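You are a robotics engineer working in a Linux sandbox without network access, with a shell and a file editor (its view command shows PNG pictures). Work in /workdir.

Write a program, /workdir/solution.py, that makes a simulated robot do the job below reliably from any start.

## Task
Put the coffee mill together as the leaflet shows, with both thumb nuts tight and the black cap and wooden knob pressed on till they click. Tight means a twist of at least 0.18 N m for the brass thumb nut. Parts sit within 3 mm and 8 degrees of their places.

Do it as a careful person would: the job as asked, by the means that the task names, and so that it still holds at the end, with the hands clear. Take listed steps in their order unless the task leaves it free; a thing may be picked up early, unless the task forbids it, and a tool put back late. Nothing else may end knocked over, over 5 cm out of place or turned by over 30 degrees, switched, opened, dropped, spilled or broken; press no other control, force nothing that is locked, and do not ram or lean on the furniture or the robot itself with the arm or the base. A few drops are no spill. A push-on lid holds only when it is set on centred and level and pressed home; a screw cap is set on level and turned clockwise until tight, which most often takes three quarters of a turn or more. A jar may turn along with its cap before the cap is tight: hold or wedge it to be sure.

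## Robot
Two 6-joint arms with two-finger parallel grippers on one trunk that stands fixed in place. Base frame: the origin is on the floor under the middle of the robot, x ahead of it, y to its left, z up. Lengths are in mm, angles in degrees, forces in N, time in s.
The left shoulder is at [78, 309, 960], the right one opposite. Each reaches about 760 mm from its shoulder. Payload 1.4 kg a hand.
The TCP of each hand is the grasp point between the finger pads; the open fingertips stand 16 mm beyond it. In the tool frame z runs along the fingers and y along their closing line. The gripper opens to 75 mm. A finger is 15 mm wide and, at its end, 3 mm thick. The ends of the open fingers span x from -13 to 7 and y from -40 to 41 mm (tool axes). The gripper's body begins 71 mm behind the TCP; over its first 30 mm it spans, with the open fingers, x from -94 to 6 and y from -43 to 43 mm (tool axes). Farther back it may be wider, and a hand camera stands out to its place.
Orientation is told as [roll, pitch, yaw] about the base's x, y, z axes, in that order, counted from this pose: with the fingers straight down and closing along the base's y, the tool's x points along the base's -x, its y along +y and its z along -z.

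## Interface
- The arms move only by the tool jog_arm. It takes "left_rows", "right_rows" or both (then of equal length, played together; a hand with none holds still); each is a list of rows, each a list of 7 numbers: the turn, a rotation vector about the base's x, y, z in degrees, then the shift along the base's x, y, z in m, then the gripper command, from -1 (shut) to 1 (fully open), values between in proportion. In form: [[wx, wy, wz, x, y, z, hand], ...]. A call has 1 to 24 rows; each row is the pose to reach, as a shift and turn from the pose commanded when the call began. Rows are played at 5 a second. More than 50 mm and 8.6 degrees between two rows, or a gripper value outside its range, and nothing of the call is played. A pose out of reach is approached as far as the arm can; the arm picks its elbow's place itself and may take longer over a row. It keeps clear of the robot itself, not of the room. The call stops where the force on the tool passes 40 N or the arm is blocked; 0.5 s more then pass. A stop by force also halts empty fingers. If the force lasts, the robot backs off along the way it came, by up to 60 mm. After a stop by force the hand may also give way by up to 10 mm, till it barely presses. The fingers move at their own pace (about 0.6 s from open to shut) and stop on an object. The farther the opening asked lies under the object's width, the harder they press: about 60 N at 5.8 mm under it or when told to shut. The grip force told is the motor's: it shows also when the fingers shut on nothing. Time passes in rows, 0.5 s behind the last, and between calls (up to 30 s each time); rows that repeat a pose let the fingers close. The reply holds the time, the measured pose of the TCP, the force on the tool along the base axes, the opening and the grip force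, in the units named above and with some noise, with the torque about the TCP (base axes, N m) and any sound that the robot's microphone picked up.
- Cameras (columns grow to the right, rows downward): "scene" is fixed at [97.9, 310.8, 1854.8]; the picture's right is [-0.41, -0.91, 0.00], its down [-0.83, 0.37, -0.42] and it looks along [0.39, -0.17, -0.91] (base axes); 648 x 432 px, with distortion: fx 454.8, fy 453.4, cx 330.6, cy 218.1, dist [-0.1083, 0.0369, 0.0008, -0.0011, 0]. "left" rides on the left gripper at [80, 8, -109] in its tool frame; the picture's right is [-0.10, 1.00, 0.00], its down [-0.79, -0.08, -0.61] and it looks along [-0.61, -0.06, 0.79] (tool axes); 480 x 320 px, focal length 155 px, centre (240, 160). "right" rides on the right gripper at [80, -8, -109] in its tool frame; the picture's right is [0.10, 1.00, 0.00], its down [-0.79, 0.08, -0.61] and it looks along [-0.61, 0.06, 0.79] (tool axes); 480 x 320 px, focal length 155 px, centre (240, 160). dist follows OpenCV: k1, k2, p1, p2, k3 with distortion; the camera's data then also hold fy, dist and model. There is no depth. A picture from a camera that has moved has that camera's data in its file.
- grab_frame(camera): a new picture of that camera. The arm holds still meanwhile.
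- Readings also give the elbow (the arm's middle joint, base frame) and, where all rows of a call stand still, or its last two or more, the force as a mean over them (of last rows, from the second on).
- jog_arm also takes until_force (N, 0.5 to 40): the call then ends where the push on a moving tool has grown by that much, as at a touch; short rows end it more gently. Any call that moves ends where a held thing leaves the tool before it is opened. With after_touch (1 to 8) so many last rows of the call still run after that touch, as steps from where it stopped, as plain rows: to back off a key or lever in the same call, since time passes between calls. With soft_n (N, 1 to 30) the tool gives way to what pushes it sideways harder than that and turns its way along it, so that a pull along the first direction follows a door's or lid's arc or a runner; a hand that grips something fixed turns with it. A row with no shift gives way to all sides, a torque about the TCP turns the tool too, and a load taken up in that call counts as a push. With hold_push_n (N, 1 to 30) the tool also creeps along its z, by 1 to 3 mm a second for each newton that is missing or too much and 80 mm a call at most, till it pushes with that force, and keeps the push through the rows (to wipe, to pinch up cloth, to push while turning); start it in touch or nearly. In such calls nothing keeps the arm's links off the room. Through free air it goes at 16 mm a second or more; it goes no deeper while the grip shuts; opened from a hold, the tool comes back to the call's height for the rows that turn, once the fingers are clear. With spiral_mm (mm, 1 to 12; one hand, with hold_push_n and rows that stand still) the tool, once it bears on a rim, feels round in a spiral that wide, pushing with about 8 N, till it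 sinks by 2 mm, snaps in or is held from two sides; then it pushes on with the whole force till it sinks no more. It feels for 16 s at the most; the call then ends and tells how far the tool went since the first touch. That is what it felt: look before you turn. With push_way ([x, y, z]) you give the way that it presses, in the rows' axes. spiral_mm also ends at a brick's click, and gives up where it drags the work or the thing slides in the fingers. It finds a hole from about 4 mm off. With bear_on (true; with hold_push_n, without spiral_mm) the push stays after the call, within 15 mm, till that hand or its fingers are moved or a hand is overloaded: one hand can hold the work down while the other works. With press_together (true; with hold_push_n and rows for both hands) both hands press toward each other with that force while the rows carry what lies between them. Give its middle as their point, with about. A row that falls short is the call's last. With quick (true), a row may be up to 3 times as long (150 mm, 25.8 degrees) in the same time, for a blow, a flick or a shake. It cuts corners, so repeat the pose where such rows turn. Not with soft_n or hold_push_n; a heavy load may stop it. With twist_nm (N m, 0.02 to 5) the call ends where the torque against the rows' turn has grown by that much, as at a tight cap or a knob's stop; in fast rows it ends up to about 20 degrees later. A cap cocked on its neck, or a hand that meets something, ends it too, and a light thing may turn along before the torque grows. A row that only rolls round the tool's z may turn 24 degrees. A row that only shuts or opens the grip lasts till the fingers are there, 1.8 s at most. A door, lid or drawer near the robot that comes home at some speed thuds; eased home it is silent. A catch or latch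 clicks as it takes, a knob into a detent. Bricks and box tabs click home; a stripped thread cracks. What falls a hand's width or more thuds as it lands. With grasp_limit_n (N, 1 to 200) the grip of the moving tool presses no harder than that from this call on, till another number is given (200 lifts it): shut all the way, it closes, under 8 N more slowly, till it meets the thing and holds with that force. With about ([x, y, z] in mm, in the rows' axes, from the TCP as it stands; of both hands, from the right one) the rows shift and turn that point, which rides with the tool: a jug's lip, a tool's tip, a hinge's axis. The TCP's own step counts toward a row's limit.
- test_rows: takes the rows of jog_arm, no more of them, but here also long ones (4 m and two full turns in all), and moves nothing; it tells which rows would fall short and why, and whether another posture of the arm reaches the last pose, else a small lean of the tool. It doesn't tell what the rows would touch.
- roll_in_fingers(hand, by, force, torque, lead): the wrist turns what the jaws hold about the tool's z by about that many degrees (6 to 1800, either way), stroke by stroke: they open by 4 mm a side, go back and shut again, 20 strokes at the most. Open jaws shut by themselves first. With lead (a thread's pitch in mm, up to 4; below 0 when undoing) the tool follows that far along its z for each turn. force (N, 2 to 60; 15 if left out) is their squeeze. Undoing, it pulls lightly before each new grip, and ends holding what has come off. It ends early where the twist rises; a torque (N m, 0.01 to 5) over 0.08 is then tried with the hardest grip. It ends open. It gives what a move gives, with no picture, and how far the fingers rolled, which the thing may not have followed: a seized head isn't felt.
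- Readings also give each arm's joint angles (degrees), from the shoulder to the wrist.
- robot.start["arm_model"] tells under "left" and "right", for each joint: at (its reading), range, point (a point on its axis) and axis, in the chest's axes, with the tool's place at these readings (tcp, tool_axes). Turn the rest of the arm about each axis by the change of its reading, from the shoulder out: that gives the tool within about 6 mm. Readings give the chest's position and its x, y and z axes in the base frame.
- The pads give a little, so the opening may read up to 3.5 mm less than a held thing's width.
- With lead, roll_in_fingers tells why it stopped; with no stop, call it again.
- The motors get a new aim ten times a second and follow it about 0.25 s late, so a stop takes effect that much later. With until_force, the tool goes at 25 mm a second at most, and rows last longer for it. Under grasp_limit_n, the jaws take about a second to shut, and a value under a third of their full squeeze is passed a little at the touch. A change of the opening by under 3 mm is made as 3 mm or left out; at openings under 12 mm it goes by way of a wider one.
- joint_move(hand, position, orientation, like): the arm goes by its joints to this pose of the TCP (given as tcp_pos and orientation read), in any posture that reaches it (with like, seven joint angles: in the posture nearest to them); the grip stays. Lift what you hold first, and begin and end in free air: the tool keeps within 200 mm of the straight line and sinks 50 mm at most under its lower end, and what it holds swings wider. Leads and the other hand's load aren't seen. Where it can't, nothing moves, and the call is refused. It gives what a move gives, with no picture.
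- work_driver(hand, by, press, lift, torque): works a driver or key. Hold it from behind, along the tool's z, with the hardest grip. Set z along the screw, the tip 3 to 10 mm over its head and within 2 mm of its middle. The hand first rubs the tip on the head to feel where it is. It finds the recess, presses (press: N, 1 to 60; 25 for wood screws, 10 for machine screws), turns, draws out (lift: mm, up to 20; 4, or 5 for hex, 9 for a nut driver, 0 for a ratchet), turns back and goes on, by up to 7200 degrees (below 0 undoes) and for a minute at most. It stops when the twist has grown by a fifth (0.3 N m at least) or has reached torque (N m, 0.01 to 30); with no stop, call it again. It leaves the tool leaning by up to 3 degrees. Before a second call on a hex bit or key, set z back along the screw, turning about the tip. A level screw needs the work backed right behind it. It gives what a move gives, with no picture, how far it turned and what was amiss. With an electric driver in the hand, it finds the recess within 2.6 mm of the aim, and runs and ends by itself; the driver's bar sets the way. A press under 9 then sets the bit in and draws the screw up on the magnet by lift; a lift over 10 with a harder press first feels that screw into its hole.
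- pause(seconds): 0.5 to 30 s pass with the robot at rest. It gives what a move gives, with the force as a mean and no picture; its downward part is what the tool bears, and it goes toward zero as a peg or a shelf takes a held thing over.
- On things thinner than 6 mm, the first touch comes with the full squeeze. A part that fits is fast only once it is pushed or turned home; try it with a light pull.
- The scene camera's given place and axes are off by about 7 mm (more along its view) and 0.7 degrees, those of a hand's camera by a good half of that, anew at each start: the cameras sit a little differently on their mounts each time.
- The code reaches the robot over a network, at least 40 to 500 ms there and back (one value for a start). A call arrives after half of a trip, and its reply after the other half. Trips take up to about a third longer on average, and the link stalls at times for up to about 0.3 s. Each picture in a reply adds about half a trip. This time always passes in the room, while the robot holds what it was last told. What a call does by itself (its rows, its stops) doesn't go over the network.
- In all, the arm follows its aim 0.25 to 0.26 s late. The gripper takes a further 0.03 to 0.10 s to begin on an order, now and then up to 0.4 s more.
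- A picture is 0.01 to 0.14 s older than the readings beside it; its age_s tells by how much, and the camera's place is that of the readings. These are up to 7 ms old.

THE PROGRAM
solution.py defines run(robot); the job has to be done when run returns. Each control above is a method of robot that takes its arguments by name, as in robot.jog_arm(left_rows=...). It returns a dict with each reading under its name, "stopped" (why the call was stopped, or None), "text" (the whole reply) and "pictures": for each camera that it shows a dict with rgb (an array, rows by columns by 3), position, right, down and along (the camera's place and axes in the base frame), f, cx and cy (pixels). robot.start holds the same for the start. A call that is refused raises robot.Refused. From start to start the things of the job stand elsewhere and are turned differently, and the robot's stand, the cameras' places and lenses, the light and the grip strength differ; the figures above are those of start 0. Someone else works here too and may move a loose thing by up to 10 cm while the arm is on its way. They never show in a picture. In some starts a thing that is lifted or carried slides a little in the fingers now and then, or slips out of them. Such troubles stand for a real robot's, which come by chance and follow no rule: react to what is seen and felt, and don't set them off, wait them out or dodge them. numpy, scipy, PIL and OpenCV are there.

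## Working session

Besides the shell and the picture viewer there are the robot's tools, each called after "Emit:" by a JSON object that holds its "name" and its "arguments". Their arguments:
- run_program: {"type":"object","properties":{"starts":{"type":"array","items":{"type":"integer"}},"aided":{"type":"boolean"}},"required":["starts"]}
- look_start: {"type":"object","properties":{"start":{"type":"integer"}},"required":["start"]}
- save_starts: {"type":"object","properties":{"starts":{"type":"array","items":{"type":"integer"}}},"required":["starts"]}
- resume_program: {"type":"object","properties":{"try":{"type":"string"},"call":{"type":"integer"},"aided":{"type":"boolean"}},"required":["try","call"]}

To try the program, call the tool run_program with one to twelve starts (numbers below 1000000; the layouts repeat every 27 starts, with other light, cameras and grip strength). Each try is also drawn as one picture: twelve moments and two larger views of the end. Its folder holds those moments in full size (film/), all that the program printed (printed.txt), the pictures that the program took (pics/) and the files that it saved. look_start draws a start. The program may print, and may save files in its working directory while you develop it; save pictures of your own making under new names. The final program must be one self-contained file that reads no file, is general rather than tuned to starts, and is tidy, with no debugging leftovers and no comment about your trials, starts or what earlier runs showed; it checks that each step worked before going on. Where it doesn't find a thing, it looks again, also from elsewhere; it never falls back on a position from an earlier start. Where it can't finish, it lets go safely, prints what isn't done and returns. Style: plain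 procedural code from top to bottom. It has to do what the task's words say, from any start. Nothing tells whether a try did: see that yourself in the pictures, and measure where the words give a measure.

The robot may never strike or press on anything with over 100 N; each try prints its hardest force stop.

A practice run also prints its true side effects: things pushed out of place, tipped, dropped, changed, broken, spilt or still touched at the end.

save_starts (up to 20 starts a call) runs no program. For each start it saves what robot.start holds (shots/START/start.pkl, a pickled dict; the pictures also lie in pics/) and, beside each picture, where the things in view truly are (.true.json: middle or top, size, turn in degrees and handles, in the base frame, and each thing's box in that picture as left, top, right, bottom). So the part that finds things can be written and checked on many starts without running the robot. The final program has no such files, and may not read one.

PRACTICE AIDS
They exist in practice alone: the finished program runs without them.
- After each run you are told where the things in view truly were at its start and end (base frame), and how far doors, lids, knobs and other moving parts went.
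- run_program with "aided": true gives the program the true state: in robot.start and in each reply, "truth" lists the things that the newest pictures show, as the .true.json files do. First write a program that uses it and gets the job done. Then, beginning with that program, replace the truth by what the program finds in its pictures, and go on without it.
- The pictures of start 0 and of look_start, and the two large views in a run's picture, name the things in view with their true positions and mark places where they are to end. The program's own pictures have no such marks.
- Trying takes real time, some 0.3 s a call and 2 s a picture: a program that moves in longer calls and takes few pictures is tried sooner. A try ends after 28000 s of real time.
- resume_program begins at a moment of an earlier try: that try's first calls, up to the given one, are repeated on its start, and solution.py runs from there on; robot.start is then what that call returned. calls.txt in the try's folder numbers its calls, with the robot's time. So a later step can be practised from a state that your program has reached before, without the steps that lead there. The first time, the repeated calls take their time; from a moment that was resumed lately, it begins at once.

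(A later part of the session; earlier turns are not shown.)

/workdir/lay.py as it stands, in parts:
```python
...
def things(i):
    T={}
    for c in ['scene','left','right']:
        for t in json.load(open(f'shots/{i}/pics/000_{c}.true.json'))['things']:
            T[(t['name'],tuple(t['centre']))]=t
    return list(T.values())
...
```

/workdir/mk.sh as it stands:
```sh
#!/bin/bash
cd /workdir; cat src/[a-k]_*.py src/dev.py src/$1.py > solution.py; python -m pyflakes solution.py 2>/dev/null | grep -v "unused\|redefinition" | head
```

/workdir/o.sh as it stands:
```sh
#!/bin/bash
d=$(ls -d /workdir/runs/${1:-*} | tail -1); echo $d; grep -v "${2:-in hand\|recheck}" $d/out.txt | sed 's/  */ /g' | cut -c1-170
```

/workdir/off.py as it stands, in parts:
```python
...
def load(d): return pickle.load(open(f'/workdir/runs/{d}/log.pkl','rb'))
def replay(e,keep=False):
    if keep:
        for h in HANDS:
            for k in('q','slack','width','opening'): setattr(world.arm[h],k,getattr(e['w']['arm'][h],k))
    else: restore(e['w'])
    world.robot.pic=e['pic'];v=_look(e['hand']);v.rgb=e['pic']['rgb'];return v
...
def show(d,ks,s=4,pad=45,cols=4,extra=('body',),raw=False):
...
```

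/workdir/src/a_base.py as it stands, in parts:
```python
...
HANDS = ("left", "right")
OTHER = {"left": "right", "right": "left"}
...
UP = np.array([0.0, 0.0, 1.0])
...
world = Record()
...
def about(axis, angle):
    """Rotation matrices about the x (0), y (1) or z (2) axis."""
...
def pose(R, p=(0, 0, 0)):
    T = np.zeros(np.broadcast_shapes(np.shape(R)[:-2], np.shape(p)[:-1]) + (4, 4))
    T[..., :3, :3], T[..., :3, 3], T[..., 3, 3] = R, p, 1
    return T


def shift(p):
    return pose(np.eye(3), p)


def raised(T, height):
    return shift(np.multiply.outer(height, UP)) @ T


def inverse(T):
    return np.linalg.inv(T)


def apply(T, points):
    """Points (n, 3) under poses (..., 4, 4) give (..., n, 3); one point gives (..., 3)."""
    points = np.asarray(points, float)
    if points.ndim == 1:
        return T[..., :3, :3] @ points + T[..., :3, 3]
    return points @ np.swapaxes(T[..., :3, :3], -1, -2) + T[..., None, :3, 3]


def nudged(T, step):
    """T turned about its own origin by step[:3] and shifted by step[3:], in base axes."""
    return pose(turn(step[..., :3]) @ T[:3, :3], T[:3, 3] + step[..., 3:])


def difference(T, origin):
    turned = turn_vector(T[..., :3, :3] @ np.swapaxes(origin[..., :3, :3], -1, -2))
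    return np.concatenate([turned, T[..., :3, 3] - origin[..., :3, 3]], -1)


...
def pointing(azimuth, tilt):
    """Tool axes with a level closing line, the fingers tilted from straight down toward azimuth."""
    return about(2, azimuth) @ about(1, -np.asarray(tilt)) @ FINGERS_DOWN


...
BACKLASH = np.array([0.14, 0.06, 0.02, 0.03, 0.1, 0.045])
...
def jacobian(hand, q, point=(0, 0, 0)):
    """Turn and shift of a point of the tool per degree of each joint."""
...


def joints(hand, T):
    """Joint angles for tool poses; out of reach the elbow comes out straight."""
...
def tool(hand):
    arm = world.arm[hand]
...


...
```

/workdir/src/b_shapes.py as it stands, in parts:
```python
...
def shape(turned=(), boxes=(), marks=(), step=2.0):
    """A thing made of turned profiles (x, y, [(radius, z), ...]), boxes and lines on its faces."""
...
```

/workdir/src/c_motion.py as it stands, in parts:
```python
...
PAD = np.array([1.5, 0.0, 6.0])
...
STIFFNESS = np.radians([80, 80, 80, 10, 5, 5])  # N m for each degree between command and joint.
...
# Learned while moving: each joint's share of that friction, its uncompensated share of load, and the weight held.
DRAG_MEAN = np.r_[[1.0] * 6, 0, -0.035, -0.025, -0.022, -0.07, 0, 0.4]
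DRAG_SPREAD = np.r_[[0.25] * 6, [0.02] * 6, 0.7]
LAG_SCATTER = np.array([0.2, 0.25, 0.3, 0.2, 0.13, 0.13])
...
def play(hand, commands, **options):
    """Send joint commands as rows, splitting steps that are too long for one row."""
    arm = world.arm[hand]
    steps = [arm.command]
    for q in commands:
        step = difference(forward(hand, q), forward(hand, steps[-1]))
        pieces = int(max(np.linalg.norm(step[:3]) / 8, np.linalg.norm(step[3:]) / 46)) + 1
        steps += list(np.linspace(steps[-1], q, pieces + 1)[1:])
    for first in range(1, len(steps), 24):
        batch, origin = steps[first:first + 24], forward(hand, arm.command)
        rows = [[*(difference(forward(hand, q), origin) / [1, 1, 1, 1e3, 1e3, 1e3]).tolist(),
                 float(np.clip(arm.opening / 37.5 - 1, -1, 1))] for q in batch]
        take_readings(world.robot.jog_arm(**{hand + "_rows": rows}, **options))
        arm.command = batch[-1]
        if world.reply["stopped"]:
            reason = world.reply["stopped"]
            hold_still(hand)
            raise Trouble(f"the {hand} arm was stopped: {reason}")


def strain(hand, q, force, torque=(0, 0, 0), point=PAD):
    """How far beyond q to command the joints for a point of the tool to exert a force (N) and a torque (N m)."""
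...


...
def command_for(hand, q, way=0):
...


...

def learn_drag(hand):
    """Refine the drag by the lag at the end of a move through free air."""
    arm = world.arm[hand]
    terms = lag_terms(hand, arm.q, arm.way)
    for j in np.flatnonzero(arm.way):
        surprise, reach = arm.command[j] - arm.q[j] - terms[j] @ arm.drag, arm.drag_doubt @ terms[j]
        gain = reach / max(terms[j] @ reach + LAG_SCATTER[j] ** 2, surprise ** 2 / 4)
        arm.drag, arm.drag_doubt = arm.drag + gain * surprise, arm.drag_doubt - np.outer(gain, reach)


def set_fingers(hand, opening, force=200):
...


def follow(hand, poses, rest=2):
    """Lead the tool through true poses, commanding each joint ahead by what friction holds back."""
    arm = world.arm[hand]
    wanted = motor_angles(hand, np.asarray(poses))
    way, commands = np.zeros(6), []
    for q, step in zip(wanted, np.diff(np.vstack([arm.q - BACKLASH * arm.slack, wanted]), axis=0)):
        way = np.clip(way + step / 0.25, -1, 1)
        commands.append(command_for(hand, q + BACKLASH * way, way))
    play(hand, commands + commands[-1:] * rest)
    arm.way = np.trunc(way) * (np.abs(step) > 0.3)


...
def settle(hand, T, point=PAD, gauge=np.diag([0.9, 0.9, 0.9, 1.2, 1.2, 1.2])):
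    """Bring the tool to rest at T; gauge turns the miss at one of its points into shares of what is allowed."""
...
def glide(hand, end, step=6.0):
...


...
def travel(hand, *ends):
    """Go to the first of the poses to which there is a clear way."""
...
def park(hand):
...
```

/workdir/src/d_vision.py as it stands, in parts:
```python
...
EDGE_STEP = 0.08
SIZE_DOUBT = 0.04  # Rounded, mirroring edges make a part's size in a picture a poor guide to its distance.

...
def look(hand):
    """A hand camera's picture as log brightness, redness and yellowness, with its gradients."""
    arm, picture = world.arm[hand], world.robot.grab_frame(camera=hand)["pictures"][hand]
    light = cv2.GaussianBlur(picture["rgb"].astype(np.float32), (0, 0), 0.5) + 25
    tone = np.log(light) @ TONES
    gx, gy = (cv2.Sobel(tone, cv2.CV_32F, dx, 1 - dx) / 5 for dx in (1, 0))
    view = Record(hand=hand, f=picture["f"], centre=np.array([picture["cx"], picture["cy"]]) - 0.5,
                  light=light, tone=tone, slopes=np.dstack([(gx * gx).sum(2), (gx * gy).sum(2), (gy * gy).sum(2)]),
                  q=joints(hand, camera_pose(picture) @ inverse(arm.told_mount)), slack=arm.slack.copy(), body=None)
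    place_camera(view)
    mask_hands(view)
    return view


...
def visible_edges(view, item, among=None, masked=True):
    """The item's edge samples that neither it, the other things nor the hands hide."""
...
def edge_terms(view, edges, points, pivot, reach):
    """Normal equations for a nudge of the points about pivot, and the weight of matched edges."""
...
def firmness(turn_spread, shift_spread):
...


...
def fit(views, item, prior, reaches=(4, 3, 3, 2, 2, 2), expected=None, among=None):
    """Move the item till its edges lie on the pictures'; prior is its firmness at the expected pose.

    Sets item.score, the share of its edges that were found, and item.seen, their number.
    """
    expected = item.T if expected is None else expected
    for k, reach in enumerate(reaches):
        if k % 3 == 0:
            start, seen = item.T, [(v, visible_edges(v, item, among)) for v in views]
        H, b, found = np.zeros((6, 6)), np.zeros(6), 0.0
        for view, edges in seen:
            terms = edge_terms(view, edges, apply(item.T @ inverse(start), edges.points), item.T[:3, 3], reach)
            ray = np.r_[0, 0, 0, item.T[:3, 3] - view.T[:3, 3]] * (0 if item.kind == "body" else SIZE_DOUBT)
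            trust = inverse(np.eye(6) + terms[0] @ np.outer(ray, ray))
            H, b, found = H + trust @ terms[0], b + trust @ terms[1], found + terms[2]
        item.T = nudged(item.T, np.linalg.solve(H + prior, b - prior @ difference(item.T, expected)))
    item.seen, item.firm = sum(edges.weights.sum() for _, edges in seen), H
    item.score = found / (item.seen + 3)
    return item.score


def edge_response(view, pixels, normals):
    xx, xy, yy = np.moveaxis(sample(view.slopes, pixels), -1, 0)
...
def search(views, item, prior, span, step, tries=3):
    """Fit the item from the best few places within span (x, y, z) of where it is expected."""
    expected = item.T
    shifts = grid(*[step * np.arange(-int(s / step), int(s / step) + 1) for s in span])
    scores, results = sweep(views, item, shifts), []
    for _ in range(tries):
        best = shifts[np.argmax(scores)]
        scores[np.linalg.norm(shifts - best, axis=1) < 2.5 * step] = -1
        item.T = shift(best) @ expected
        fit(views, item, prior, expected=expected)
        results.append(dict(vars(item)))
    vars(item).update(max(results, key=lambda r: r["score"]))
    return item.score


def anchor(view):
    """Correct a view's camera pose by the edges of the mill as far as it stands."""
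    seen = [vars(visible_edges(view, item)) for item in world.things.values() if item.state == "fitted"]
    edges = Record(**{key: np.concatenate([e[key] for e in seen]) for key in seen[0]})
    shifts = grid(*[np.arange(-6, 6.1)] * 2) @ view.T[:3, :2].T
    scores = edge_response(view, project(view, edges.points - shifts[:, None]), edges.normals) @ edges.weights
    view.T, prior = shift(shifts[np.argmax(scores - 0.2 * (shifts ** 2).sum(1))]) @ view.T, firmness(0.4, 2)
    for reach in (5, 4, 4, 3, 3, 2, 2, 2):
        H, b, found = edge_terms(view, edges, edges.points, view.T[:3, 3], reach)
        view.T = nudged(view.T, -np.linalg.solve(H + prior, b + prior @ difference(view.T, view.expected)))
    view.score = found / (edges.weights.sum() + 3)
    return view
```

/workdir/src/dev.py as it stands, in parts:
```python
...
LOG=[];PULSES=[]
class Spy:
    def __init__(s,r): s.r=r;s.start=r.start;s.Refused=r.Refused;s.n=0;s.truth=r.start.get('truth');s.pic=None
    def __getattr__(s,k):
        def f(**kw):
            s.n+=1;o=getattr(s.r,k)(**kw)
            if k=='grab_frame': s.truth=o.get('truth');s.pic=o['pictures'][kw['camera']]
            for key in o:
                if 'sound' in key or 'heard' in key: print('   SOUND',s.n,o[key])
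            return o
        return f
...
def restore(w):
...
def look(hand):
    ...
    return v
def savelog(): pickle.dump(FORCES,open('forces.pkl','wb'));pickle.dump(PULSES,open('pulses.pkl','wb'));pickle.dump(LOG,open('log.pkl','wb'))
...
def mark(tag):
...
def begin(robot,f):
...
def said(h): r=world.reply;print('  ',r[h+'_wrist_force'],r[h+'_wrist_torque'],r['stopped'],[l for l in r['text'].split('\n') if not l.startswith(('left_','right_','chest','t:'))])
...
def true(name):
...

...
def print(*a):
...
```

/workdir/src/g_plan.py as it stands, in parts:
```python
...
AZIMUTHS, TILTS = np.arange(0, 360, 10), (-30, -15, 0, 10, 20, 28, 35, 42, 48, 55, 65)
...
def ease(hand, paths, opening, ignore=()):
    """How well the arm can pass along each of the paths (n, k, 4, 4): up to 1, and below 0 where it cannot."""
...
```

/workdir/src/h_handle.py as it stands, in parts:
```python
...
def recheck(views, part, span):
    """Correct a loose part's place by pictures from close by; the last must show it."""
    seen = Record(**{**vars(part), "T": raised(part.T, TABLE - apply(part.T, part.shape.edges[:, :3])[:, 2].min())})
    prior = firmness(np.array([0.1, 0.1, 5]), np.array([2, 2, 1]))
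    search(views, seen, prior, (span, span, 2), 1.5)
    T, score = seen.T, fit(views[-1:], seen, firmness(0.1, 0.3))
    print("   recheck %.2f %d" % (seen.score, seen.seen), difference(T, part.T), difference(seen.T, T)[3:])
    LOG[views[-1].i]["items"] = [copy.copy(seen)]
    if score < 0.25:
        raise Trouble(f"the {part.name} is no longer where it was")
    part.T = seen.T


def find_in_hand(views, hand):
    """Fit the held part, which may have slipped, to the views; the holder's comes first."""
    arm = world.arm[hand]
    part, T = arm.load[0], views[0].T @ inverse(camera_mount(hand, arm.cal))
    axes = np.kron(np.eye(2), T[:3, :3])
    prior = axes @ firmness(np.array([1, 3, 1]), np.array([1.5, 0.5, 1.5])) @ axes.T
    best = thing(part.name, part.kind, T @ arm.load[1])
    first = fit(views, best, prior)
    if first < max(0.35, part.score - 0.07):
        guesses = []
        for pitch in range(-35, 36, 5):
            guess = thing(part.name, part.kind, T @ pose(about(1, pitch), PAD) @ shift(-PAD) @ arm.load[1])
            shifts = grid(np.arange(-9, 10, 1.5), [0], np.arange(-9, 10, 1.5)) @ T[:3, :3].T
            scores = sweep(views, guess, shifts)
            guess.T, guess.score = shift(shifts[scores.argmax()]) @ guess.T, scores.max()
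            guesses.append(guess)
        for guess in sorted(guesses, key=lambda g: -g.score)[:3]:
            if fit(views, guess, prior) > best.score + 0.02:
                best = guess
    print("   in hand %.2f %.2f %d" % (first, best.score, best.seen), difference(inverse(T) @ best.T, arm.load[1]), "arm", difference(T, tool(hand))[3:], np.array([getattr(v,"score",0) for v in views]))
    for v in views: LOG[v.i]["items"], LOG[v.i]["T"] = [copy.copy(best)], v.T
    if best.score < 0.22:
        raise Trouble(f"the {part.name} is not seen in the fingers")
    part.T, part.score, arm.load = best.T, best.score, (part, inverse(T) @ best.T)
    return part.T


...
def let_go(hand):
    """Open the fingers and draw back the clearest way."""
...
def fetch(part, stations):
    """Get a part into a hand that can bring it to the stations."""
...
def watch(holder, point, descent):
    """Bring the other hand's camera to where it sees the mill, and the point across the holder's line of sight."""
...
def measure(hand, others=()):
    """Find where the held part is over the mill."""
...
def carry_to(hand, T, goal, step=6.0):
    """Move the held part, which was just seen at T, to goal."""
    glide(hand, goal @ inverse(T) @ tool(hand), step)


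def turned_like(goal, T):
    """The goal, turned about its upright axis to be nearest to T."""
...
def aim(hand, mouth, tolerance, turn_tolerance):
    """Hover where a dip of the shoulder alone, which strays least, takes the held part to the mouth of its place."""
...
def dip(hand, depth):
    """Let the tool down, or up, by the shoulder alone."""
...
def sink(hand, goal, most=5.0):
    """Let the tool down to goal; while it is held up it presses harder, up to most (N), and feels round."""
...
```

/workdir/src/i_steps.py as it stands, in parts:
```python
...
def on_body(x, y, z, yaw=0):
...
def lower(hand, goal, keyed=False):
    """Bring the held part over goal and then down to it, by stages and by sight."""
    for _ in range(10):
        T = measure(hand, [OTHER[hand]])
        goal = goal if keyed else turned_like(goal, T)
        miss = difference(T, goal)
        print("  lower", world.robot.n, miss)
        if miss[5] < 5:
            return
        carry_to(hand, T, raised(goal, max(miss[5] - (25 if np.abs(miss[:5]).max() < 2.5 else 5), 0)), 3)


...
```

```bash
cd /workdir && ./o.sh "" zzz
```

```text
/workdir/runs/027_start0
 plan hopper left True 0.82 0.99 0.9138481813852436 [-58.27 52.41 82.78 20.18 50.87 59.41] [-22.26 31.44 106.95 -13.09 -7.03 -4.96]
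 recheck 0.70 329 [-0.08 0.11 0.14 -0.33 0.5 -0.1 ] [-0.03 -0.03 -0.04]
 recheck 0.28 422 [ 0.11 -0.15 -0.98 6.54 0.38 -4.54] [-0.04 -0.12 -0.14]
 recheck 0.35 406 [ 0.03 -0.07 0.06 -2.36 -0.88 3.24] [-0.12 0.23 -0.01]
 settled [-0.56 0.51 0.12 0.51 0.48 0.81]
 width 4.3 59.5
 weight 1.3992480280878077
 in hand 0.48 0.48 396 [ 3.36 0.74 0.15 -1.39 -1.4 2.35] arm [-0.37 -0.03 0.14] [0]
 watch [ 59.59 -15.43 15.41 247.45 -30.16 27.41]
MARK ho0 265
 in hand 0.31 0.39 586 [-0.86 1.23 -1.42 3.68 -1.02 -1.08] arm [ 1.45 2.65 -0.99] [0.61 0.5 ]
 lower 26 [ 0.95 4.89 2.01 -13. 9.11 80.38]
 in hand 0.50 0.50 603 [ 3.23 -0.94 0.63 -0.36 -1.13 -0.84] arm [-0.01 0.25 -1.82] [0.61 0.5 ]
 lower 29 [-0.31 1.81 -3.24 -8.69 1.25 66.49]
 in hand 0.53 0.53 622 [ 0.39 -0.09 0.11 -0.06 0. 0.06] arm [ 0.29 0.6 -1.11] [0.66 0.51]
 lower 32 [ 0.63 1.72 -0.6 -6.03 4.52 55.39]
 in hand 0.57 0.57 693 [ 0.03 0.05 0.03 -0.09 0.16 0.46] arm [ 0.14 0.73 -0.78] [0.64 0.51]
 lower 35 [ 0.81 1.68 -0.26 -5.42 4.02 44.78]
 in hand 0.60 0.60 678 [-0.21 -0.01 -0.04 0.01 -0.09 0.63] arm [ 0.27 0.89 -0.02] [0.64 0.51]
 lower 38 [ 1.07 2.07 -0.04 -6.03 4.49 32.93]
 in hand 0.61 0.61 657 [ 0.05 0.01 -0.06 0.07 -0.02 -0.24] arm [ 0.63 0.72 -0.57] [0.6 0.5]
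 lower 41 [ 0.89 1.75 -0.17 -6.41 4.11 19.85]
 in hand 0.60 0.60 646 [-0.18 0.02 -0.1 -0.04 -0.02 0.21] arm [ 0.47 0.85 -0.44] [0.6 0.48]
 lower 44 [ 0.85 1.74 -0.05 -6.69 4.31 8.33]
 in hand 0.59 0.59 630 [-0.17 -0. 0.16 -0.09 -0.04 0.32] arm [ 0.23 1.16 -0.29] [0.61 0.48]
 lower 47 [ 0.98 1.26 -0.17 -4.48 3.44 -2.37]
 in hand 0.59 0.59 630 [-0. -0.01 -0.02 0.01 -0.02 -0.06] arm [ 0.23 1.16 -0.31] [0.62 0.48]
 aim 49 [-1.27 -1.87 0.17 5.52 -3.94 0.35] [-0.42 -0.61 0.57 13.68 -9.77 0.08]
 in hand 0.58 0.58 630 [-0. 0.03 -0.04 -0.03 0.08 0.23] arm [-0.07 1.02 -0.73] [0.62 0.47]
 aim 52 [-0.91 -1.45 0.03 5.19 -3.59 2.67] [-0.26 -0.4 0.11 11.91 -8.45 0.59]
 in hand 0.58 0.58 626 [-0.09 0.06 -0.06 0.04 -0.1 -0. ] arm [-0.09 1.2 -1.11] [0.61 0.46]
 aim 55 [-0.83 -1.52 0.05 5.85 -3.96 4.04] [-0.21 -0.38 0.16 13.01 -9.13 0.9 ]
 in hand 0.58 0.58 627 [ 0.02 0.02 -0.03 -0. -0.02 0.02] arm [-0.15 1.19 -1.19] [0.61 0.46]
 aim 58 [-0.81 -1.55 0.06 5.83 -3.93 4.04] [-0.21 -0.39 0.21 12.98 -9.06 0.9 ]
 in hand 0.59 0.59 627 [-0.03 -0.01 -0.05 0.04 -0.06 -0.07] arm [-0.15 1.26 -1.21] [0.61 0.47]
 aim 61 [-0.77 -1.56 -0.01 5.93 -3.92 4.06] [-0.19 -0.39 -0.03 13.23 -9.03 0.9 ]
 in hand 0.58 0.58 627 [ 0.01 -0.02 -0.03 0.01 -0.03 -0.01] arm [-0.11 1.22 -1.2 ] [0.61 0.47]
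 aim 64 [-0.74 -1.55 -0. 5.95 -3.9 4.07] [-0.18 -0.39 -0.01 13.25 -8.96 0.9 ]
 in hand 0.59 0.59 628 [ 0.01 0.02 -0.03 0.01 0.02 0.08] arm [-0.11 1.25 -1.2 ] [0.61 0.47]
 aim 67 [-0.72 -1.57 -0.01 5.89 -3.89 4.11] [-0.18 -0.39 -0.03 13.1 -8.93 0.91]
 sink 70 0.0 [ 0.06 0.26 -0.02 -0.53 1.4 3.9 ]
 sink 71 0 [ 0.14 0.45 -0.01 -0.58 1.36 0.12]
 in hand 0.58 0.58 609 [ 0.16 0.01 0.02 0.14 -0.03 -0.51] arm [ 0.18 -0.03 -0.26] [0.59 0.48]
 enter 73 [ 0.37 0.44 0.22 -0.93 0.68 -3.51] [([581.0, 102.0, 862.0], -92.0, 0, 98.0)]
 sink 74 0.0 [ 0.18 0.22 0.17 -0.75 0.78 18.86]
 sink 75 0 [ 0.21 0.27 0.15 -0.9 0.66 14.3 ]
 sink 76 0 [ 0.24 0.33 0.14 -1. 0.76 8.74]
 sink 77 0 [ 0.21 0.32 0.11 -1.07 0.72 3.36]
 sink 78 0 [ 0.22 0.19 0.07 -0.89 0.81 1.4 ]
 sink 79 0 [ 0.23 0.2 0.07 -0.9 0.85 1.47]
 sink 80 1 [ 0.2 0.23 0.07 -1.13 0.35 0.97]
 in hand 0.60 0.60 582 [ 0.13 -0.46 0.3 -0.14 0.37 0.74] arm [ 0.17 -0.31 -0.18] [0.6 0.47]
[ 0.23 -0.07 0.13 -0.72 0.32 0.73]
 INSPECT hopper 0.66 690 [ 0.06 0.05 -0.11 -0.71 0.2 0.78] [([581.0, 102.0, 841.0], -92.0, 0, 78.0)]
MARK hopper 328
```

```bash
cd /workdir && cat > t7.py <<'E'
from off import *
L=load('027_start0')
show(L,[1,2,3,21,22,len(L)-2],s=3,pad=100,cols=3,extra=())
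E
python t7.py
```

```text
(no output)
```

View /workdir/v/a.png

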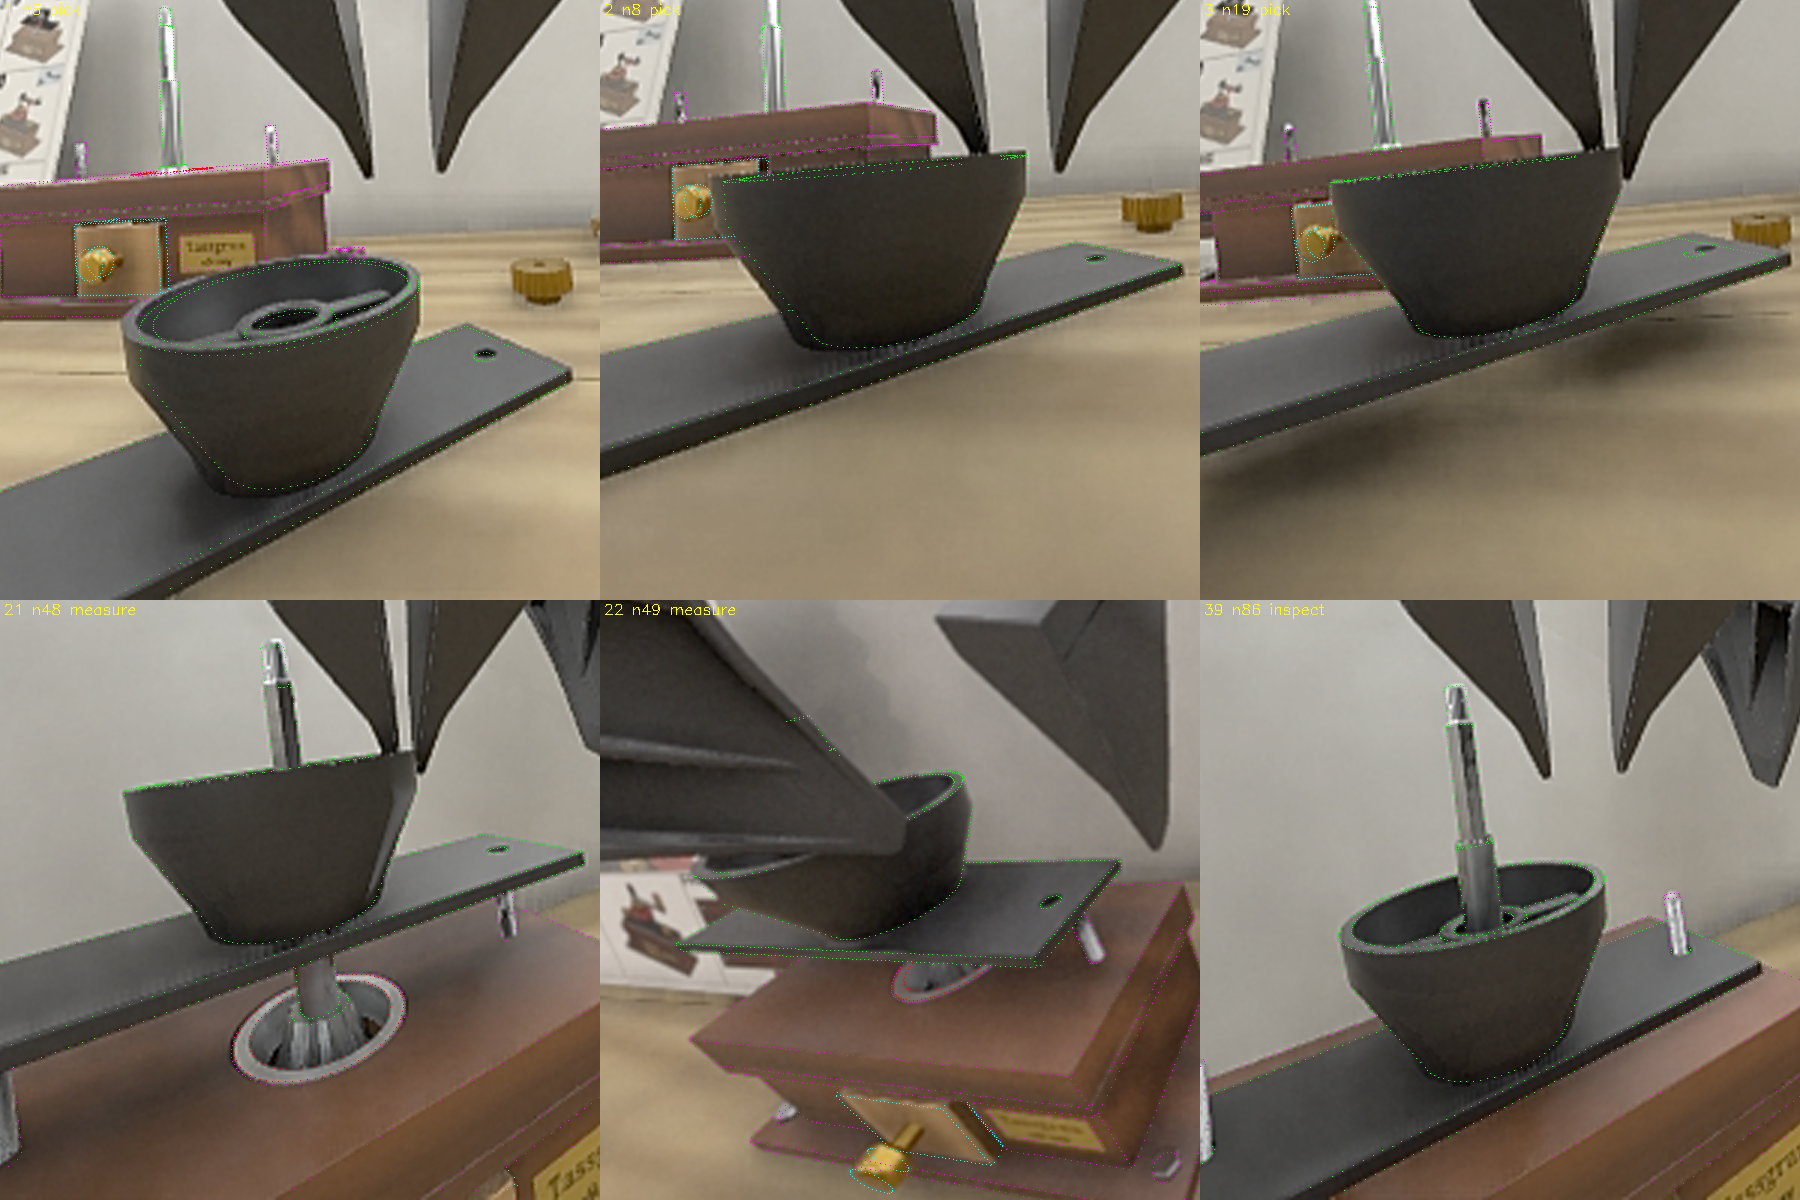

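```bash
cd /workdir && python - <<'E'
p='src/d_vision.py';s=open(p).read()
a=s.index('    expected = item.T if expected');b=s.index('    item.seen, item.firm')
s=s[:a]+'''    expected = item.T if expected is None else expected
    doubts, offsets = np.zeros((len(views), 6, 6)), np.zeros((len(views), 6, 1))
    if item.kind not in ("body", "table", "leaflet"):  # Each view may show a part a little off its place.
        for doubt, view in zip(doubts, views):
            ray = (item.T[:3, 3] - view.T[:3, 3]) * SIZE_DOUBT / np.ptp(item.shape.edges[:, 1])
            doubt[3:, 3:] = np.outer(ray, ray) + view.doubt ** 2 * np.eye(3)
    for k, reach in enumerate(reaches):
        if k % 3 == 0:
            start, seen = item.T, [visible_edges(view, item, among) for view in views]
        H, b, found = map(np.array, zip(*[
            edge_terms(view, edges, apply(item.T @ inverse(start), edges.points) + offset, item.T[:3, 3], reach)
            for view, edges, offset in zip(views, seen, offsets[:, 3:, 0])]))
        trust = inverse(np.eye(6) + H @ doubts)
        H, b = trust @ H, trust @ (b[..., None] + H @ offsets)
        step = np.linalg.solve(H.sum(0) + prior, b.sum(0)[:, 0] - prior @ difference(item.T, expected))
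        item.T, offsets = nudged(item.T, step), doubts @ (b - H @ step[:, None])
'''+s[b:]
s=s.replace('''sum(edges.weights.sum() for _, edges in seen), H
    item.score = found / (item.seen + 3)''','''sum(edges.weights.sum() for edges in seen), H.sum(0)
    item.score = found.sum() / (item.seen + 3)''')
s=s.replace("SIZE_DOUBT = 0.04 ","SIZE_DOUBT = 0.7 ")
s=s.replace("slack=arm.slack.copy(), body=None)","slack=arm.slack.copy(),\n                  doubt=0.6, body=None)")
s=s.replace("    view.score = found / (edges.weights.sum() + 3)","    view.score, view.doubt = found / (edges.weights.sum() + 3), 0.15")
s=s.replace('''    for _ in range(tries):
        best = shifts[np.argmax(scores)]
''','''    for k in range(tries + 1):
        best = shifts[np.argmax(scores)] * (k < tries)
''')
open(p,'w').write(s)
p='src/h_handle.py';s=open(p).read()
s=s.replace('''    search(views, seen, prior, (span, span, 2), 1.5)
''','''    search(views[:-1] + [Record(**{**vars(views[-1]), "doubt": 0.1})], seen, prior, (span, span, 2), 1.5)
''')
s=s.replace("    part.T = seen.T\n","    part.T = T\n")
s=s.replace('''    axes = np.kron''','''    views[0].doubt = 0.1
    axes = np.kron''')
s=s.replace('''    glide(hand, goal @ inverse(T) @ tool(hand), step)
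''','''    glide(hand, goal @ inverse(T) @ tool(hand), step)
    learn_drag(hand)
''')
open(p,'w').write(s)
p='src/c_motion.py';s=open(p).read()
s=s.replace('''    play(hand, commands + commands[-1:] * rest)
    arm.way = np.trunc(way) * (np.abs(step) > 0.3)
''','''    before = np.vstack([arm.q, wanted])[-8:]
    play(hand, commands + commands[-1:] * rest)
    arm.way = np.trunc(way) * (way * step > 0.05) * ((way * (arm.q - before)).max(0) > 0.5)
''')
s=s.replace("[0.02] * 6, 0.7]","[0.02] * 6, 1.2]").replace("-0.07, 0, 0.4]","-0.07, 0, 0.8]")
open(p,'w').write(s)
p='src/i_steps.py';s=open(p).read()
s=s.replace('print("  lower", world.robot.n, miss)','print("  lower", world.robot.n, miss, "%.2f" % world.arm[hand].drag[-1])')
open(p,'w').write(s)
E
cat > t7.py <<'E'
from off import *
L=load('027_start0');LOG.extend(L)
restore(L[0]['w']);part=world.things['hopper'];V=[]
for k,sp in((0,9),(1,4),(2,2)):
    v=replay(L[k],True);v.i=k;V.append(v);recheck(V,part,sp)
for k in range(3):
    v=anchor(replay(L[k],True));print(v.score,difference(v.T,v.expected),v.slack)
E
python t7.py
```

```text
   recheck 0.72 328 [-0.09  0.12  0.17 -0.24  0.53 -0.24] [-0.   -0.01 -0.01]
   recheck 0.70 423 [-0.    0.07 -0.15 -0.63 -1.32 -0.74] [-0.05 -0.03  0.02]
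   recheck 0.71 407 [ 0.04  0.03  0.   -0.41  0.49  0.64] [-0.04 -0.01  0.01]
0.5472958637342282 [ 0.12 -0.19 -0.34 -1.17 -0.45  0.15] [-1.  1. -1.  1.  1.  1.]
0.5134890279503987 [ 0.27 -0.44 -0.19 -0.86  0.9  -1.26] [ 1.  1.  1. -1.  1.  1.]
0.5288996516923935 [ 0.25  0.01 -0.18  0.5   1.25 -0.27] [ 1.    1.    1.   -1.   -0.95 -1.  ]
```

```bash
cd /workdir && python - <<'E'
p='src/c_motion.py';s=open(p).read()
s=s.replace("def follow(hand, poses, rest=2):","def follow(hand, poses, rest=2, push=0.0):")
s=s.replace("commands.append(command_for(hand, q + BACKLASH * way, way))","commands.append(command_for(hand, q + BACKLASH * way, way) + strain(hand, q, -push * UP))")
open(p,'w').write(s)
p='src/dev.py';s=open(p).read()
s=s.replace('''            for key in o:
                if 'sound' in key or 'heard' in key: print('   SOUND',s.n,o[key])
''','''            for key in o:
                if key not in s.keys and not key.startswith(('left_','right_','chest')): print('   KEY',s.n,key,o[key])
''').replace("s.pic=None","s.pic=None;s.keys={'t','text','stopped','pictures','truth'}")
open(p,'w').write(s)
E
cat > src/ex4.py <<'E'
def run(robot):
    begin(robot,'runs/027_start0/w_hopper.pkl')
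    try:
        part=world.things['left nut'];seat=on_body(0,-74,82)
        st=raised(seat,np.array([18,18,18,50]))@pose(about(2,[0,-30,-60,0]))
        h,goal=fetch(part,st);arm=world.arm[h]
        travel(h,raised(goal,30)@inverse(arm.load[1]))
        watch(h,goal[:3,3],30);mark('nut0')
        mouth=raised(goal,3)
        T=aim(h,mouth,0.3,90);inside=raised(turned_like(mouth,T),-8)@inverse(T)@tool(h)
        dip(h,T[2,3]-mouth[2,3]+3);sink(h,inside,3)
        T=measure(h,[OTHER[h]]);print(difference(T,mouth),true('nut'));mark('nut1')
        for k in range(3):
            N=tool(h)@arm.load[1];N=shift(N[:3,3])
            follow(h,N@pose(about(2,-np.arange(2,21,2)))@inverse(N)@tool(h),push=3);said(h)
            T=measure(h,[OTHER[h]]);print(difference(T,mouth),true('nut'))
        mark('nut2')
    finally:
        savelog()
E
./mk.sh ex4
```

```text
(no output)
```

Emit:
{"name": "resume_program", "arguments": {"try": "027_start0", "call": 328, "aided": true}}

```text
start 0: the program ran to its end; ended at 658 s after 57 calls; force stops 0; side effects: mill nut1 is still touched; picture: runs/028_start0/film.png
truly, at the start (base frame, mm): grounds drawer middle [523.0, -332.0, 761.0], turned -16.0 degrees; ring burr middle [524.0, 345.0, 749.0], turned 86.0 degrees; burr spindle middle [683.0, 69.0, 806.0], turned -53.0 degrees; bean hopper middle [420.0, -49.0, 763.0], turned -48.0 degrees; brass bush middle [432.0, 346.0, 749.0], turned 161.0 degrees; hopper lid middle [545.0, 497.0, 752.0], turned 77.0 degrees; grind dial middle [452.0, 112.0, 749.0], turned 45.0 degrees; mill crank middle [567.0, -209.0, 755.0], turned -157.0 degrees; brass thumb nut middle [659.0, -200.0, 749.0], turned 104.0 degrees; brass thumb nut middle [539.0, -133.0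, 749.0], turned 80.0 degrees; black spindle cap middle [477.0, 217.0, 750.0], turned -174.0 degrees; wooden crank knob middle [426.0, -208.0, 754.0], turned 67.0 degrees; leaflet middle [679.0, 456.0, 888.0], turned -93.0 degrees
truly, at the end (base frame, mm): grounds drawer middle [565.0, 102.0, 771.0], turned -92.0 degrees; burr spindle middle [582.0, 102.0, 866.0], turned -53.0 degrees; bean hopper middle [582.0, 101.0, 841.0], turned -92.0 degrees; brass bush middle [432.0, 346.0, 749.0], turned 161.0 degrees; hopper lid middle [545.0, 497.0, 752.0], turned 77.0 degrees; grind dial middle [405.0, 213.0, 749.0], turned 59.0 degrees; brass thumb nut middle [659.0, -200.0, 749.0], turned 104.0 degrees; brass thumb nut middle [579.0, 28.0, 838.0], turned 86.0 degrees; black spindle cap middle [477.0, 217.0, 750.0], turned -174.0 degrees; wooden crank knob middle [426.0, -208.0, 754.0], turned 67.0 degrees; leaflet middle [679.0, 456.0, 888.0], turned -93.0 degrees
```

```bash
cd /workdir && ./o.sh "" zzz
```

```text
/workdir/runs/028_start0
 plan left nut right True 0.90 0.98 0.8949680853889002 [ 20.93 42.82 113.1 -23.9 -1.37 -1.25] [27.44 56.84 56.59 26.91 29.63 30.8 ]
 KEY 1 left joints allow a turn about the tool's z of [120.0, -130.0]
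 KEY 2 right joints allow a turn about the tool's z of [120.0, -120.0]
 KEY 3 taken 
 recheck 0.71 59 [ 0. 0. -0.26 1.11 -1.62 0.17] [ 0.01 0. -0.01]
 KEY 4 right joints allow a turn about the tool's z of [120.0, -120.0]
 KEY 5 taken 
 recheck 0.79 58 [-0. 0. -0.75 -0.11 0.26 0.31] [-0. 0. 0.01]
 KEY 6 right joints allow a turn about the tool's z of [110.0, -120.0]
 KEY 7 taken 
 recheck 0.66 58 [-0. -0.01 -1.73 -0.48 0.25 0.37] [-0.01 0.02 0.01]
 KEY 8 right joints allow a turn about the tool's z of [110.0, -120.0]
 KEY 9 right joints allow a turn about the tool's z of [110.0, -120.0]
 settled [ 0.77 0.53 0.54 -0.38 -0.83 0.7 ]
 KEY 10 right joints allow a turn about the tool's z of [110.0, -120.0]
 KEY 11 right joints allow a turn about the tool's z of [110.0, -120.0]
 width 29.0 60.3
 KEY 12 right joints allow a turn about the tool's z of [110.0, -120.0]
 weight 0.6018957199764419
 KEY 13 taken 
 in hand 0.67 0.67 39 [ 0.01 -0.15 -0.01 -0.83 -0.02 -0.18] arm [-0.15 0.31 -0.18] [0]
 KEY 14 right joints allow a turn about the tool's z of [150.0, -80.0]
 KEY 15 left joints allow a turn about the tool's z of [120.0, -130.0]
 KEY 16 left joints allow a turn about the tool's z of [120.0, -130.0]
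 KEY 17 taken 
 watch [-10.76 72.67 10.62 205.13 10.87 56.31]
 KEY 18 left joints allow a turn about the tool's z of [160.0, -80.0]
MARK nut0 346
 KEY 19 taken 
 KEY 20 taken 
 in hand 0.69 0.69 45 [ 0.11 -0.3 -0.11 -0.09 0.06 0.38] arm [0.02 1.03 0.4 ] [0.52 0.6 ]
 aim 20 [ -0.02 -0.11 -0. 2.09 -1.3 -21.88] [ 0.31 -0.66 -0. 16.59 0.55 -4.86]
 KEY 21 right joints allow a turn about the tool's z of [150.0, -80.0]
 KEY 22 taken 
 KEY 23 taken 
 in hand 0.73 0.73 47 [ 0.22 0.06 -0.22 0.02 0.19 0.05] arm [-0.56 2. 0.68] [0.46 0.6 ]
 aim 23 [ 0.43 0.57 0. 0.31 -2.2 -5.88] [ 0.23 0.02 0. 4.08 -5.8 -1.31]
 KEY 24 right joints allow a turn about the tool's z of [150.0, -80.0]
 KEY 25 right joints allow a turn about the tool's z of [150.0, -80.0]
 KEY 26 right joints allow a turn about the tool's z of [150.0, -80.0]
 KEY 27 right joints allow a turn about the tool's z of [150.0, -80.0]
 KEY 28 taken 
 KEY 29 taken 
 in hand 0.73 0.73 48 [ 0.05 -0.71 -0.03 -0.4 0.19 0.52] arm [-0.4 0.36 -0.3 ] [0.45 0.61]
 aim 29 [ 0.7 1.11 0.01 -0.45 0.7 -0.45] [ 0.24 0.36 0. -1.25 2.46 -0.1 ]
 KEY 30 right joints allow a turn about the tool's z of [150.0, -80.0]
 KEY 31 right joints allow a turn about the tool's z of [150.0, -80.0]
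 KEY 32 right joints allow a turn about the tool's z of [150.0, -80.0]
 KEY 33 right joints allow a turn about the tool's z of [150.0, -80.0]
 KEY 34 right joints allow a turn about the tool's z of [150.0, -80.0]
 KEY 35 right joints allow a turn about the tool's z of [150.0, -80.0]
 KEY 36 right joints allow a turn about the tool's z of [150.0, -80.0]
 KEY 37 right joints allow a turn about the tool's z of [150.0, -80.0]
 KEY 38 right joints allow a turn about the tool's z of [150.0, -80.0]
 KEY 39 taken 
 KEY 40 taken 
 in hand 0.75 0.75 45 [-0.03 -0.08 0.04 -0.01 0.07 -0.07] arm [-0.45 0.57 -0.05] [0.46 0.6 ]
 aim 40 [ 0.38 1.25 0. -0.08 -0.44 -1.14] [ 0.14 0.38 0. 0.36 -1.14 -0.25]
 KEY 41 right joints allow a turn about the tool's z of [150.0, -80.0]
 KEY 42 taken 
 KEY 43 taken 
 in hand 0.76 0.76 47 [-0.07 0.05 0.08 -0. 0.03 0.02] arm [-0.39 0.46 -0.18] [0.45 0.6 ]
 aim 43 [ 0.49 1.22 0.01 -0.32 -0.12 -0.93] [ 0.18 0.38 0. -0.55 -0.14 -0.21]
 KEY 44 right joints allow a turn about the tool's z of [150.0, -80.0]
 KEY 45 right joints allow a turn about the tool's z of [150.0, -80.0]
 sink 45 0.0 [-0.36 -0.23 -0.09 -1.09 -0.35 1.81]
 KEY 46 right joints allow a turn about the tool's z of [150.0, -80.0]
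 sink 46 0 [-0.23 -0.03 0.06 -0.61 0.88 0.55]
 KEY 47 taken 
 KEY 48 taken 
 in hand 0.74 0.74 47 [-0.25 -0.08 0.25 0.09 -0.13 -0.26] arm [-0.16 0.67 0.31] [0.47 0.6 ]
[-0.03 0.29 0.83 -0.35 0.82 -6.86] [([659.0, -200.0, 749.0], 104.0, 0, 0.0), ([579.0, 28.0, 845.0], 134.0, 1, 96.0)]
MARK nut1 376
 KEY 49 right joints allow a turn about the tool's z of [130.0, -100.0]
 [5.7, 3.7, 0.1] [0.02, -0.28, 0.13] None ["right joints allow a turn about the tool's z of: [130.0, -100.0]"]
 KEY 50 taken 
 KEY 51 taken 
 in hand 0.63 0.63 45 [ 0.06 0.2 -0.07 0.2 -0.22 -0.17] arm [0.67 1.03 0.55] [0.43 0.6 ]
[ -0.74 0.35 -18.79 -0.16 -0.14 -14.21] [([659.0, -200.0, 749.0], 104.0, 0, 0.0), ([579.0, 28.0, 838.0], 115.0, 0, 89.0)]
 KEY 52 right joints allow a turn about the tool's z of [110.0, -30.0]
 [3.8, 3.3, 2.2] [0.01, -0.1, 0.09] None ["right joints allow a turn about the tool's z of: [110.0, -30.0]"]
 KEY 53 taken 
 KEY 54 taken 
 in hand 0.66 0.66 47 [ 0.12 -0.04 -0.13 -0.24 0.08 0.13] arm [0.51 0.75 0.89] [0.43 0.6 ]
[ -0.58 -0.22 -38.68 -0.32 0.19 -14.17] [([659.0, -200.0, 749.0], 104.0, 0, 0.0), ([579.0, 28.0, 838.0], 96.0, 0, 89.0)]
 KEY 55 right hand out of reach, approached as far as the arm can row 7 (row 7: the arm would meet the other arm; short by 0.0 mm and 4.0 degrees)
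 KEY 55 right joints allow a turn about the tool's z of [100.0, 0.0]
 [-5.1, -3.0, 2.3] [0.0, -0.11, 0.1] None ['right hand out of reach, approached as far as the arm can: row 7 (row 7: the arm would meet the other arm; short by 0.0 mm and
 KEY 56 taken 
 KEY 57 taken 
 in hand 0.67 0.67 49 [ 0.07 -0.22 -0.08 -0.01 0.01 -0.07] arm [0.59 0.45 1.17] [0.41 0.6 ]
[ -0.6 -0.38 -48.47 -0.48 0.33 -14.21] [([659.0, -200.0, 749.0], 104.0, 0, 0.0), ([579.0, 28.0, 838.0], 86.0, 0, 89.0)]
MARK nut2 385
```

```bash
cd /workdir && python - <<'E'
p='src/dev.py';s=open(p).read()
s=s.replace("and not key.startswith(","and 'joints allow' not in key and not key.startswith(").replace("'pictures','truth'}","'pictures','truth','taken'}")
open(p,'w').write(s)
p='src/c_motion.py';s=open(p).read()
s=s.replace('''        if world.reply["stopped"]:
            reason = world.reply["stopped"]
''','''        reason = world.reply["stopped"] or "".join(str(v) for key, v in world.reply.items() if "out of reach" in key)
        if reason:
''')
s=s.replace('''def learn_drag(hand):''','''def exerted(hand, way, point):
    """The torque (N m) and force (N) that the tool exerts at one of its points, from how far the joints trail."""
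    arm = world.arm[hand]
    wrench = np.linalg.solve(jacobian(hand, arm.q, point).T, STIFFNESS * (arm.command - command_for(hand, arm.q, way)))
    return wrench[:3], 1000 * np.radians(wrench[3:])


def learn_drag(hand):''')
open(p,'w').write(s)
E
cat >> src/i_steps.py <<'E'
def best_stroke(nut):
    """The hand and its poses, in the nut's frame, for the longest easy turn of the nut clockwise."""
    azimuths, best = np.arange(130, -131, -5), (0,)
    for hand, tilt in product(HANDS, TILTS[1:-1]):
        poses = pose(pointing(azimuths, tilt), [0, 0, 16]) @ shift(-PAD)
        merit = ease(hand, raised(shift(nut.T[:3, 3]), np.array([-4, 30])) @ poses[:, None], 45, [nut.name])
        for first, count in product(range(len(poses) - 19), range(5, 20)):
            worth = count * min(merit[first:first + count].min(), 0.7) + merit[first:first + count].mean()
            best = max(best, (worth, hand, poses[first:first + count]), key=lambda option: option[0])
    return best[1:]


E
cat > src/ex4.py <<'E'
def run(robot):
    begin(robot,'runs/028_start0/w_nut1.pkl')
    try:
        part=world.things['left nut'];seat=on_body(0,-74,82);h='right'
        sink(h,raised(tool(h),-8),2)
        let_go(h);part.T=raised(seat,7);park('left')
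        h,stroke=best_stroke(part);arm=world.arm[h];park(OTHER[h]);print(h,len(stroke),joints(h,shift(part.T[:3,3])@stroke[[0,-1]]))
        arm.opening=45;travel(h,raised(shift(part.T[:3,3])@stroke[0],30))
        for k in range(22):
            v=anchor(look(h));search([v],part,firmness(0.1,np.array([.2,.2,5])),(0,0,3),0.5);C=v.expected@inverse(v.T)
            print('stroke',k,world.robot.n,'%.2f'%part.score,difference(part.T,seat)[3:],true('nut')[-1]);mark(f's{k}')
            N=shift(apply(C,[*seat[:2,3],part.T[2,3]]));path=N@stroke
            if k==0: glide(h,path[0])
            settle(h,path[0],gauge=np.eye(6)/2)
            set_fingers(h,0,30);point=apply(inverse(tool(h)),N[:3,3]);path=path@inverse(path[0])@tool(h) if 0 else N@pose(about(2,-2.5*np.arange(1,2*len(stroke)-1)))@inverse(N)@tool(h)
            tq=[]
            for i in range(0,len(path),4):
                q0=arm.q;follow(h,path[i:i+4],rest=0,push=2)
                tq.append((-exerted(h,np.clip((arm.q-q0)/.25,-1,1),point)[0][2],world.reply[h+'_wrist_torque'][2],difference(tool(h),path[i:i+4][-1])[2]))
                if tq[-1][0]>0.3: break
            print(arm.width,np.array(tq).T if tq[-1][0]>0.15 else np.array(tq)[:,0])
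            if tq[-1][0]>0.3: look(h);print(true('nut'));mark('tight');break
            set_fingers(h,45);follow(h,(N@stroke)[::-1])
    finally:
        savelog()
E
./mk.sh ex4
```

```text
(no output)
```

Emit:
{"name": "resume_program", "arguments": {"try": "028_start0", "call": 376, "aided": true}}

```text
start 0: the program ran to its end; ended at 679 s after 16 calls; force stops 0; side effects: mill nut1 is still touched; picture: runs/029_start0/film.png
truly, at the start (base frame, mm): grounds drawer middle [523.0, -332.0, 761.0], turned -16.0 degrees; ring burr middle [524.0, 345.0, 749.0], turned 86.0 degrees; burr spindle middle [683.0, 69.0, 806.0], turned -53.0 degrees; bean hopper middle [420.0, -49.0, 763.0], turned -48.0 degrees; brass bush middle [432.0, 346.0, 749.0], turned 161.0 degrees; hopper lid middle [545.0, 497.0, 752.0], turned 77.0 degrees; grind dial middle [452.0, 112.0, 749.0], turned 45.0 degrees; mill crank middle [567.0, -209.0, 755.0], turned -157.0 degrees; brass thumb nut middle [659.0, -200.0, 749.0], turned 104.0 degrees; brass thumb nut middle [539.0, -133.0, 749.0], turned 80.0 degrees; black spindle cap middle [477.0, 217.0, 750.0], turned -174.0 degrees; wooden crank knob middle [426.0, -208.0, 754.0], turned 67.0 degrees; leaflet middle [679.0, 456.0, 888.0], turned -93.0 degrees
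truly, at the end (base frame, mm): grounds drawer middle [565.0, 102.0, 771.0], turned -92.0 degrees; ring burr middle [581.0, 101.0, 809.0], turned 56.0 degrees; burr spindle middle [582.0, 102.0, 866.0], turned -53.0 degrees; bean hopper middle [582.0, 101.0, 841.0], turned -92.0 degrees; brass bush middle [432.0, 346.0, 749.0], turned 161.0 degrees; grind dial middle [405.0, 213.0, 749.0], turned 59.0 degrees; mill crank middle [567.0, -209.0, 755.0], turned -157.0 degrees; brass thumb nut middle [659.0, -200.0, 749.0], turned 104.0 degrees; brass thumb nut middle [579.0, 28.0, 838.0], turned 124.0 degrees; black spindle cap middle [477.0, 217.0, 750.0], turned -174.0 degrees; wooden crank knob middle [426.0, -208.0, 754.0], turned 67.0 degrees; leaflet middle [679.0, 456.0, 888.0], turned -93.0 degrees
```

```bash
cd /workdir && ./o.sh "" "MARK s"
```

```text
/workdir/runs/029_start0
 sink 1 0.0 [-0.01 -0.02 0.04 -0.25 0.18 8.05]
 sink 2 1.0 [-0.31 -0.15 0.14 -0.66 -0.72 1.09]
 sink 3 0 [-0.28 -0.18 0.12 -0.37 -0.6 1.4 ]
 sink 4 1 [-0.3 -0.14 0.13 -0.63 -0.62 1.09]
 sink 5 2 [-0.32 -0.12 0.13 -0.6 -0.97 0.84]
right 15 [[ 24.09 63.82 47.81 33.59 45.71 45.88]
 [ 37.67 48.79 80.35 -1.95 -18.4 -13.47]]
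stroke 0 11 0.72 [-0.09 -0. 7.06] ([579.0, 28.0, 838.0], 134.0, 0, 89.0)
28.6 [[0.54]
 [0.11]
 [0.35]]
[([659.0, -200.0, 749.0], 104.0, 0, 0.0), ([579.0, 28.0, 838.0], 124.0, 0, 89.0)]
MARK tight 392
```

```bash
cd /workdir && sed -i 's/if tq\[-1\]\[0\]>0.3/if tq[-1][1]>0.33 or tq[-1][2]>3.5/; s/np.array(tq).T if tq\[-1\]\[0\]>0.15 else np.array(tq)\[:,0\]/np.array(tq)[:,1],np.array(tq)[:,2].round(1)/' src/ex4.py && ./mk.sh ex4
```

```text
(no output)
```

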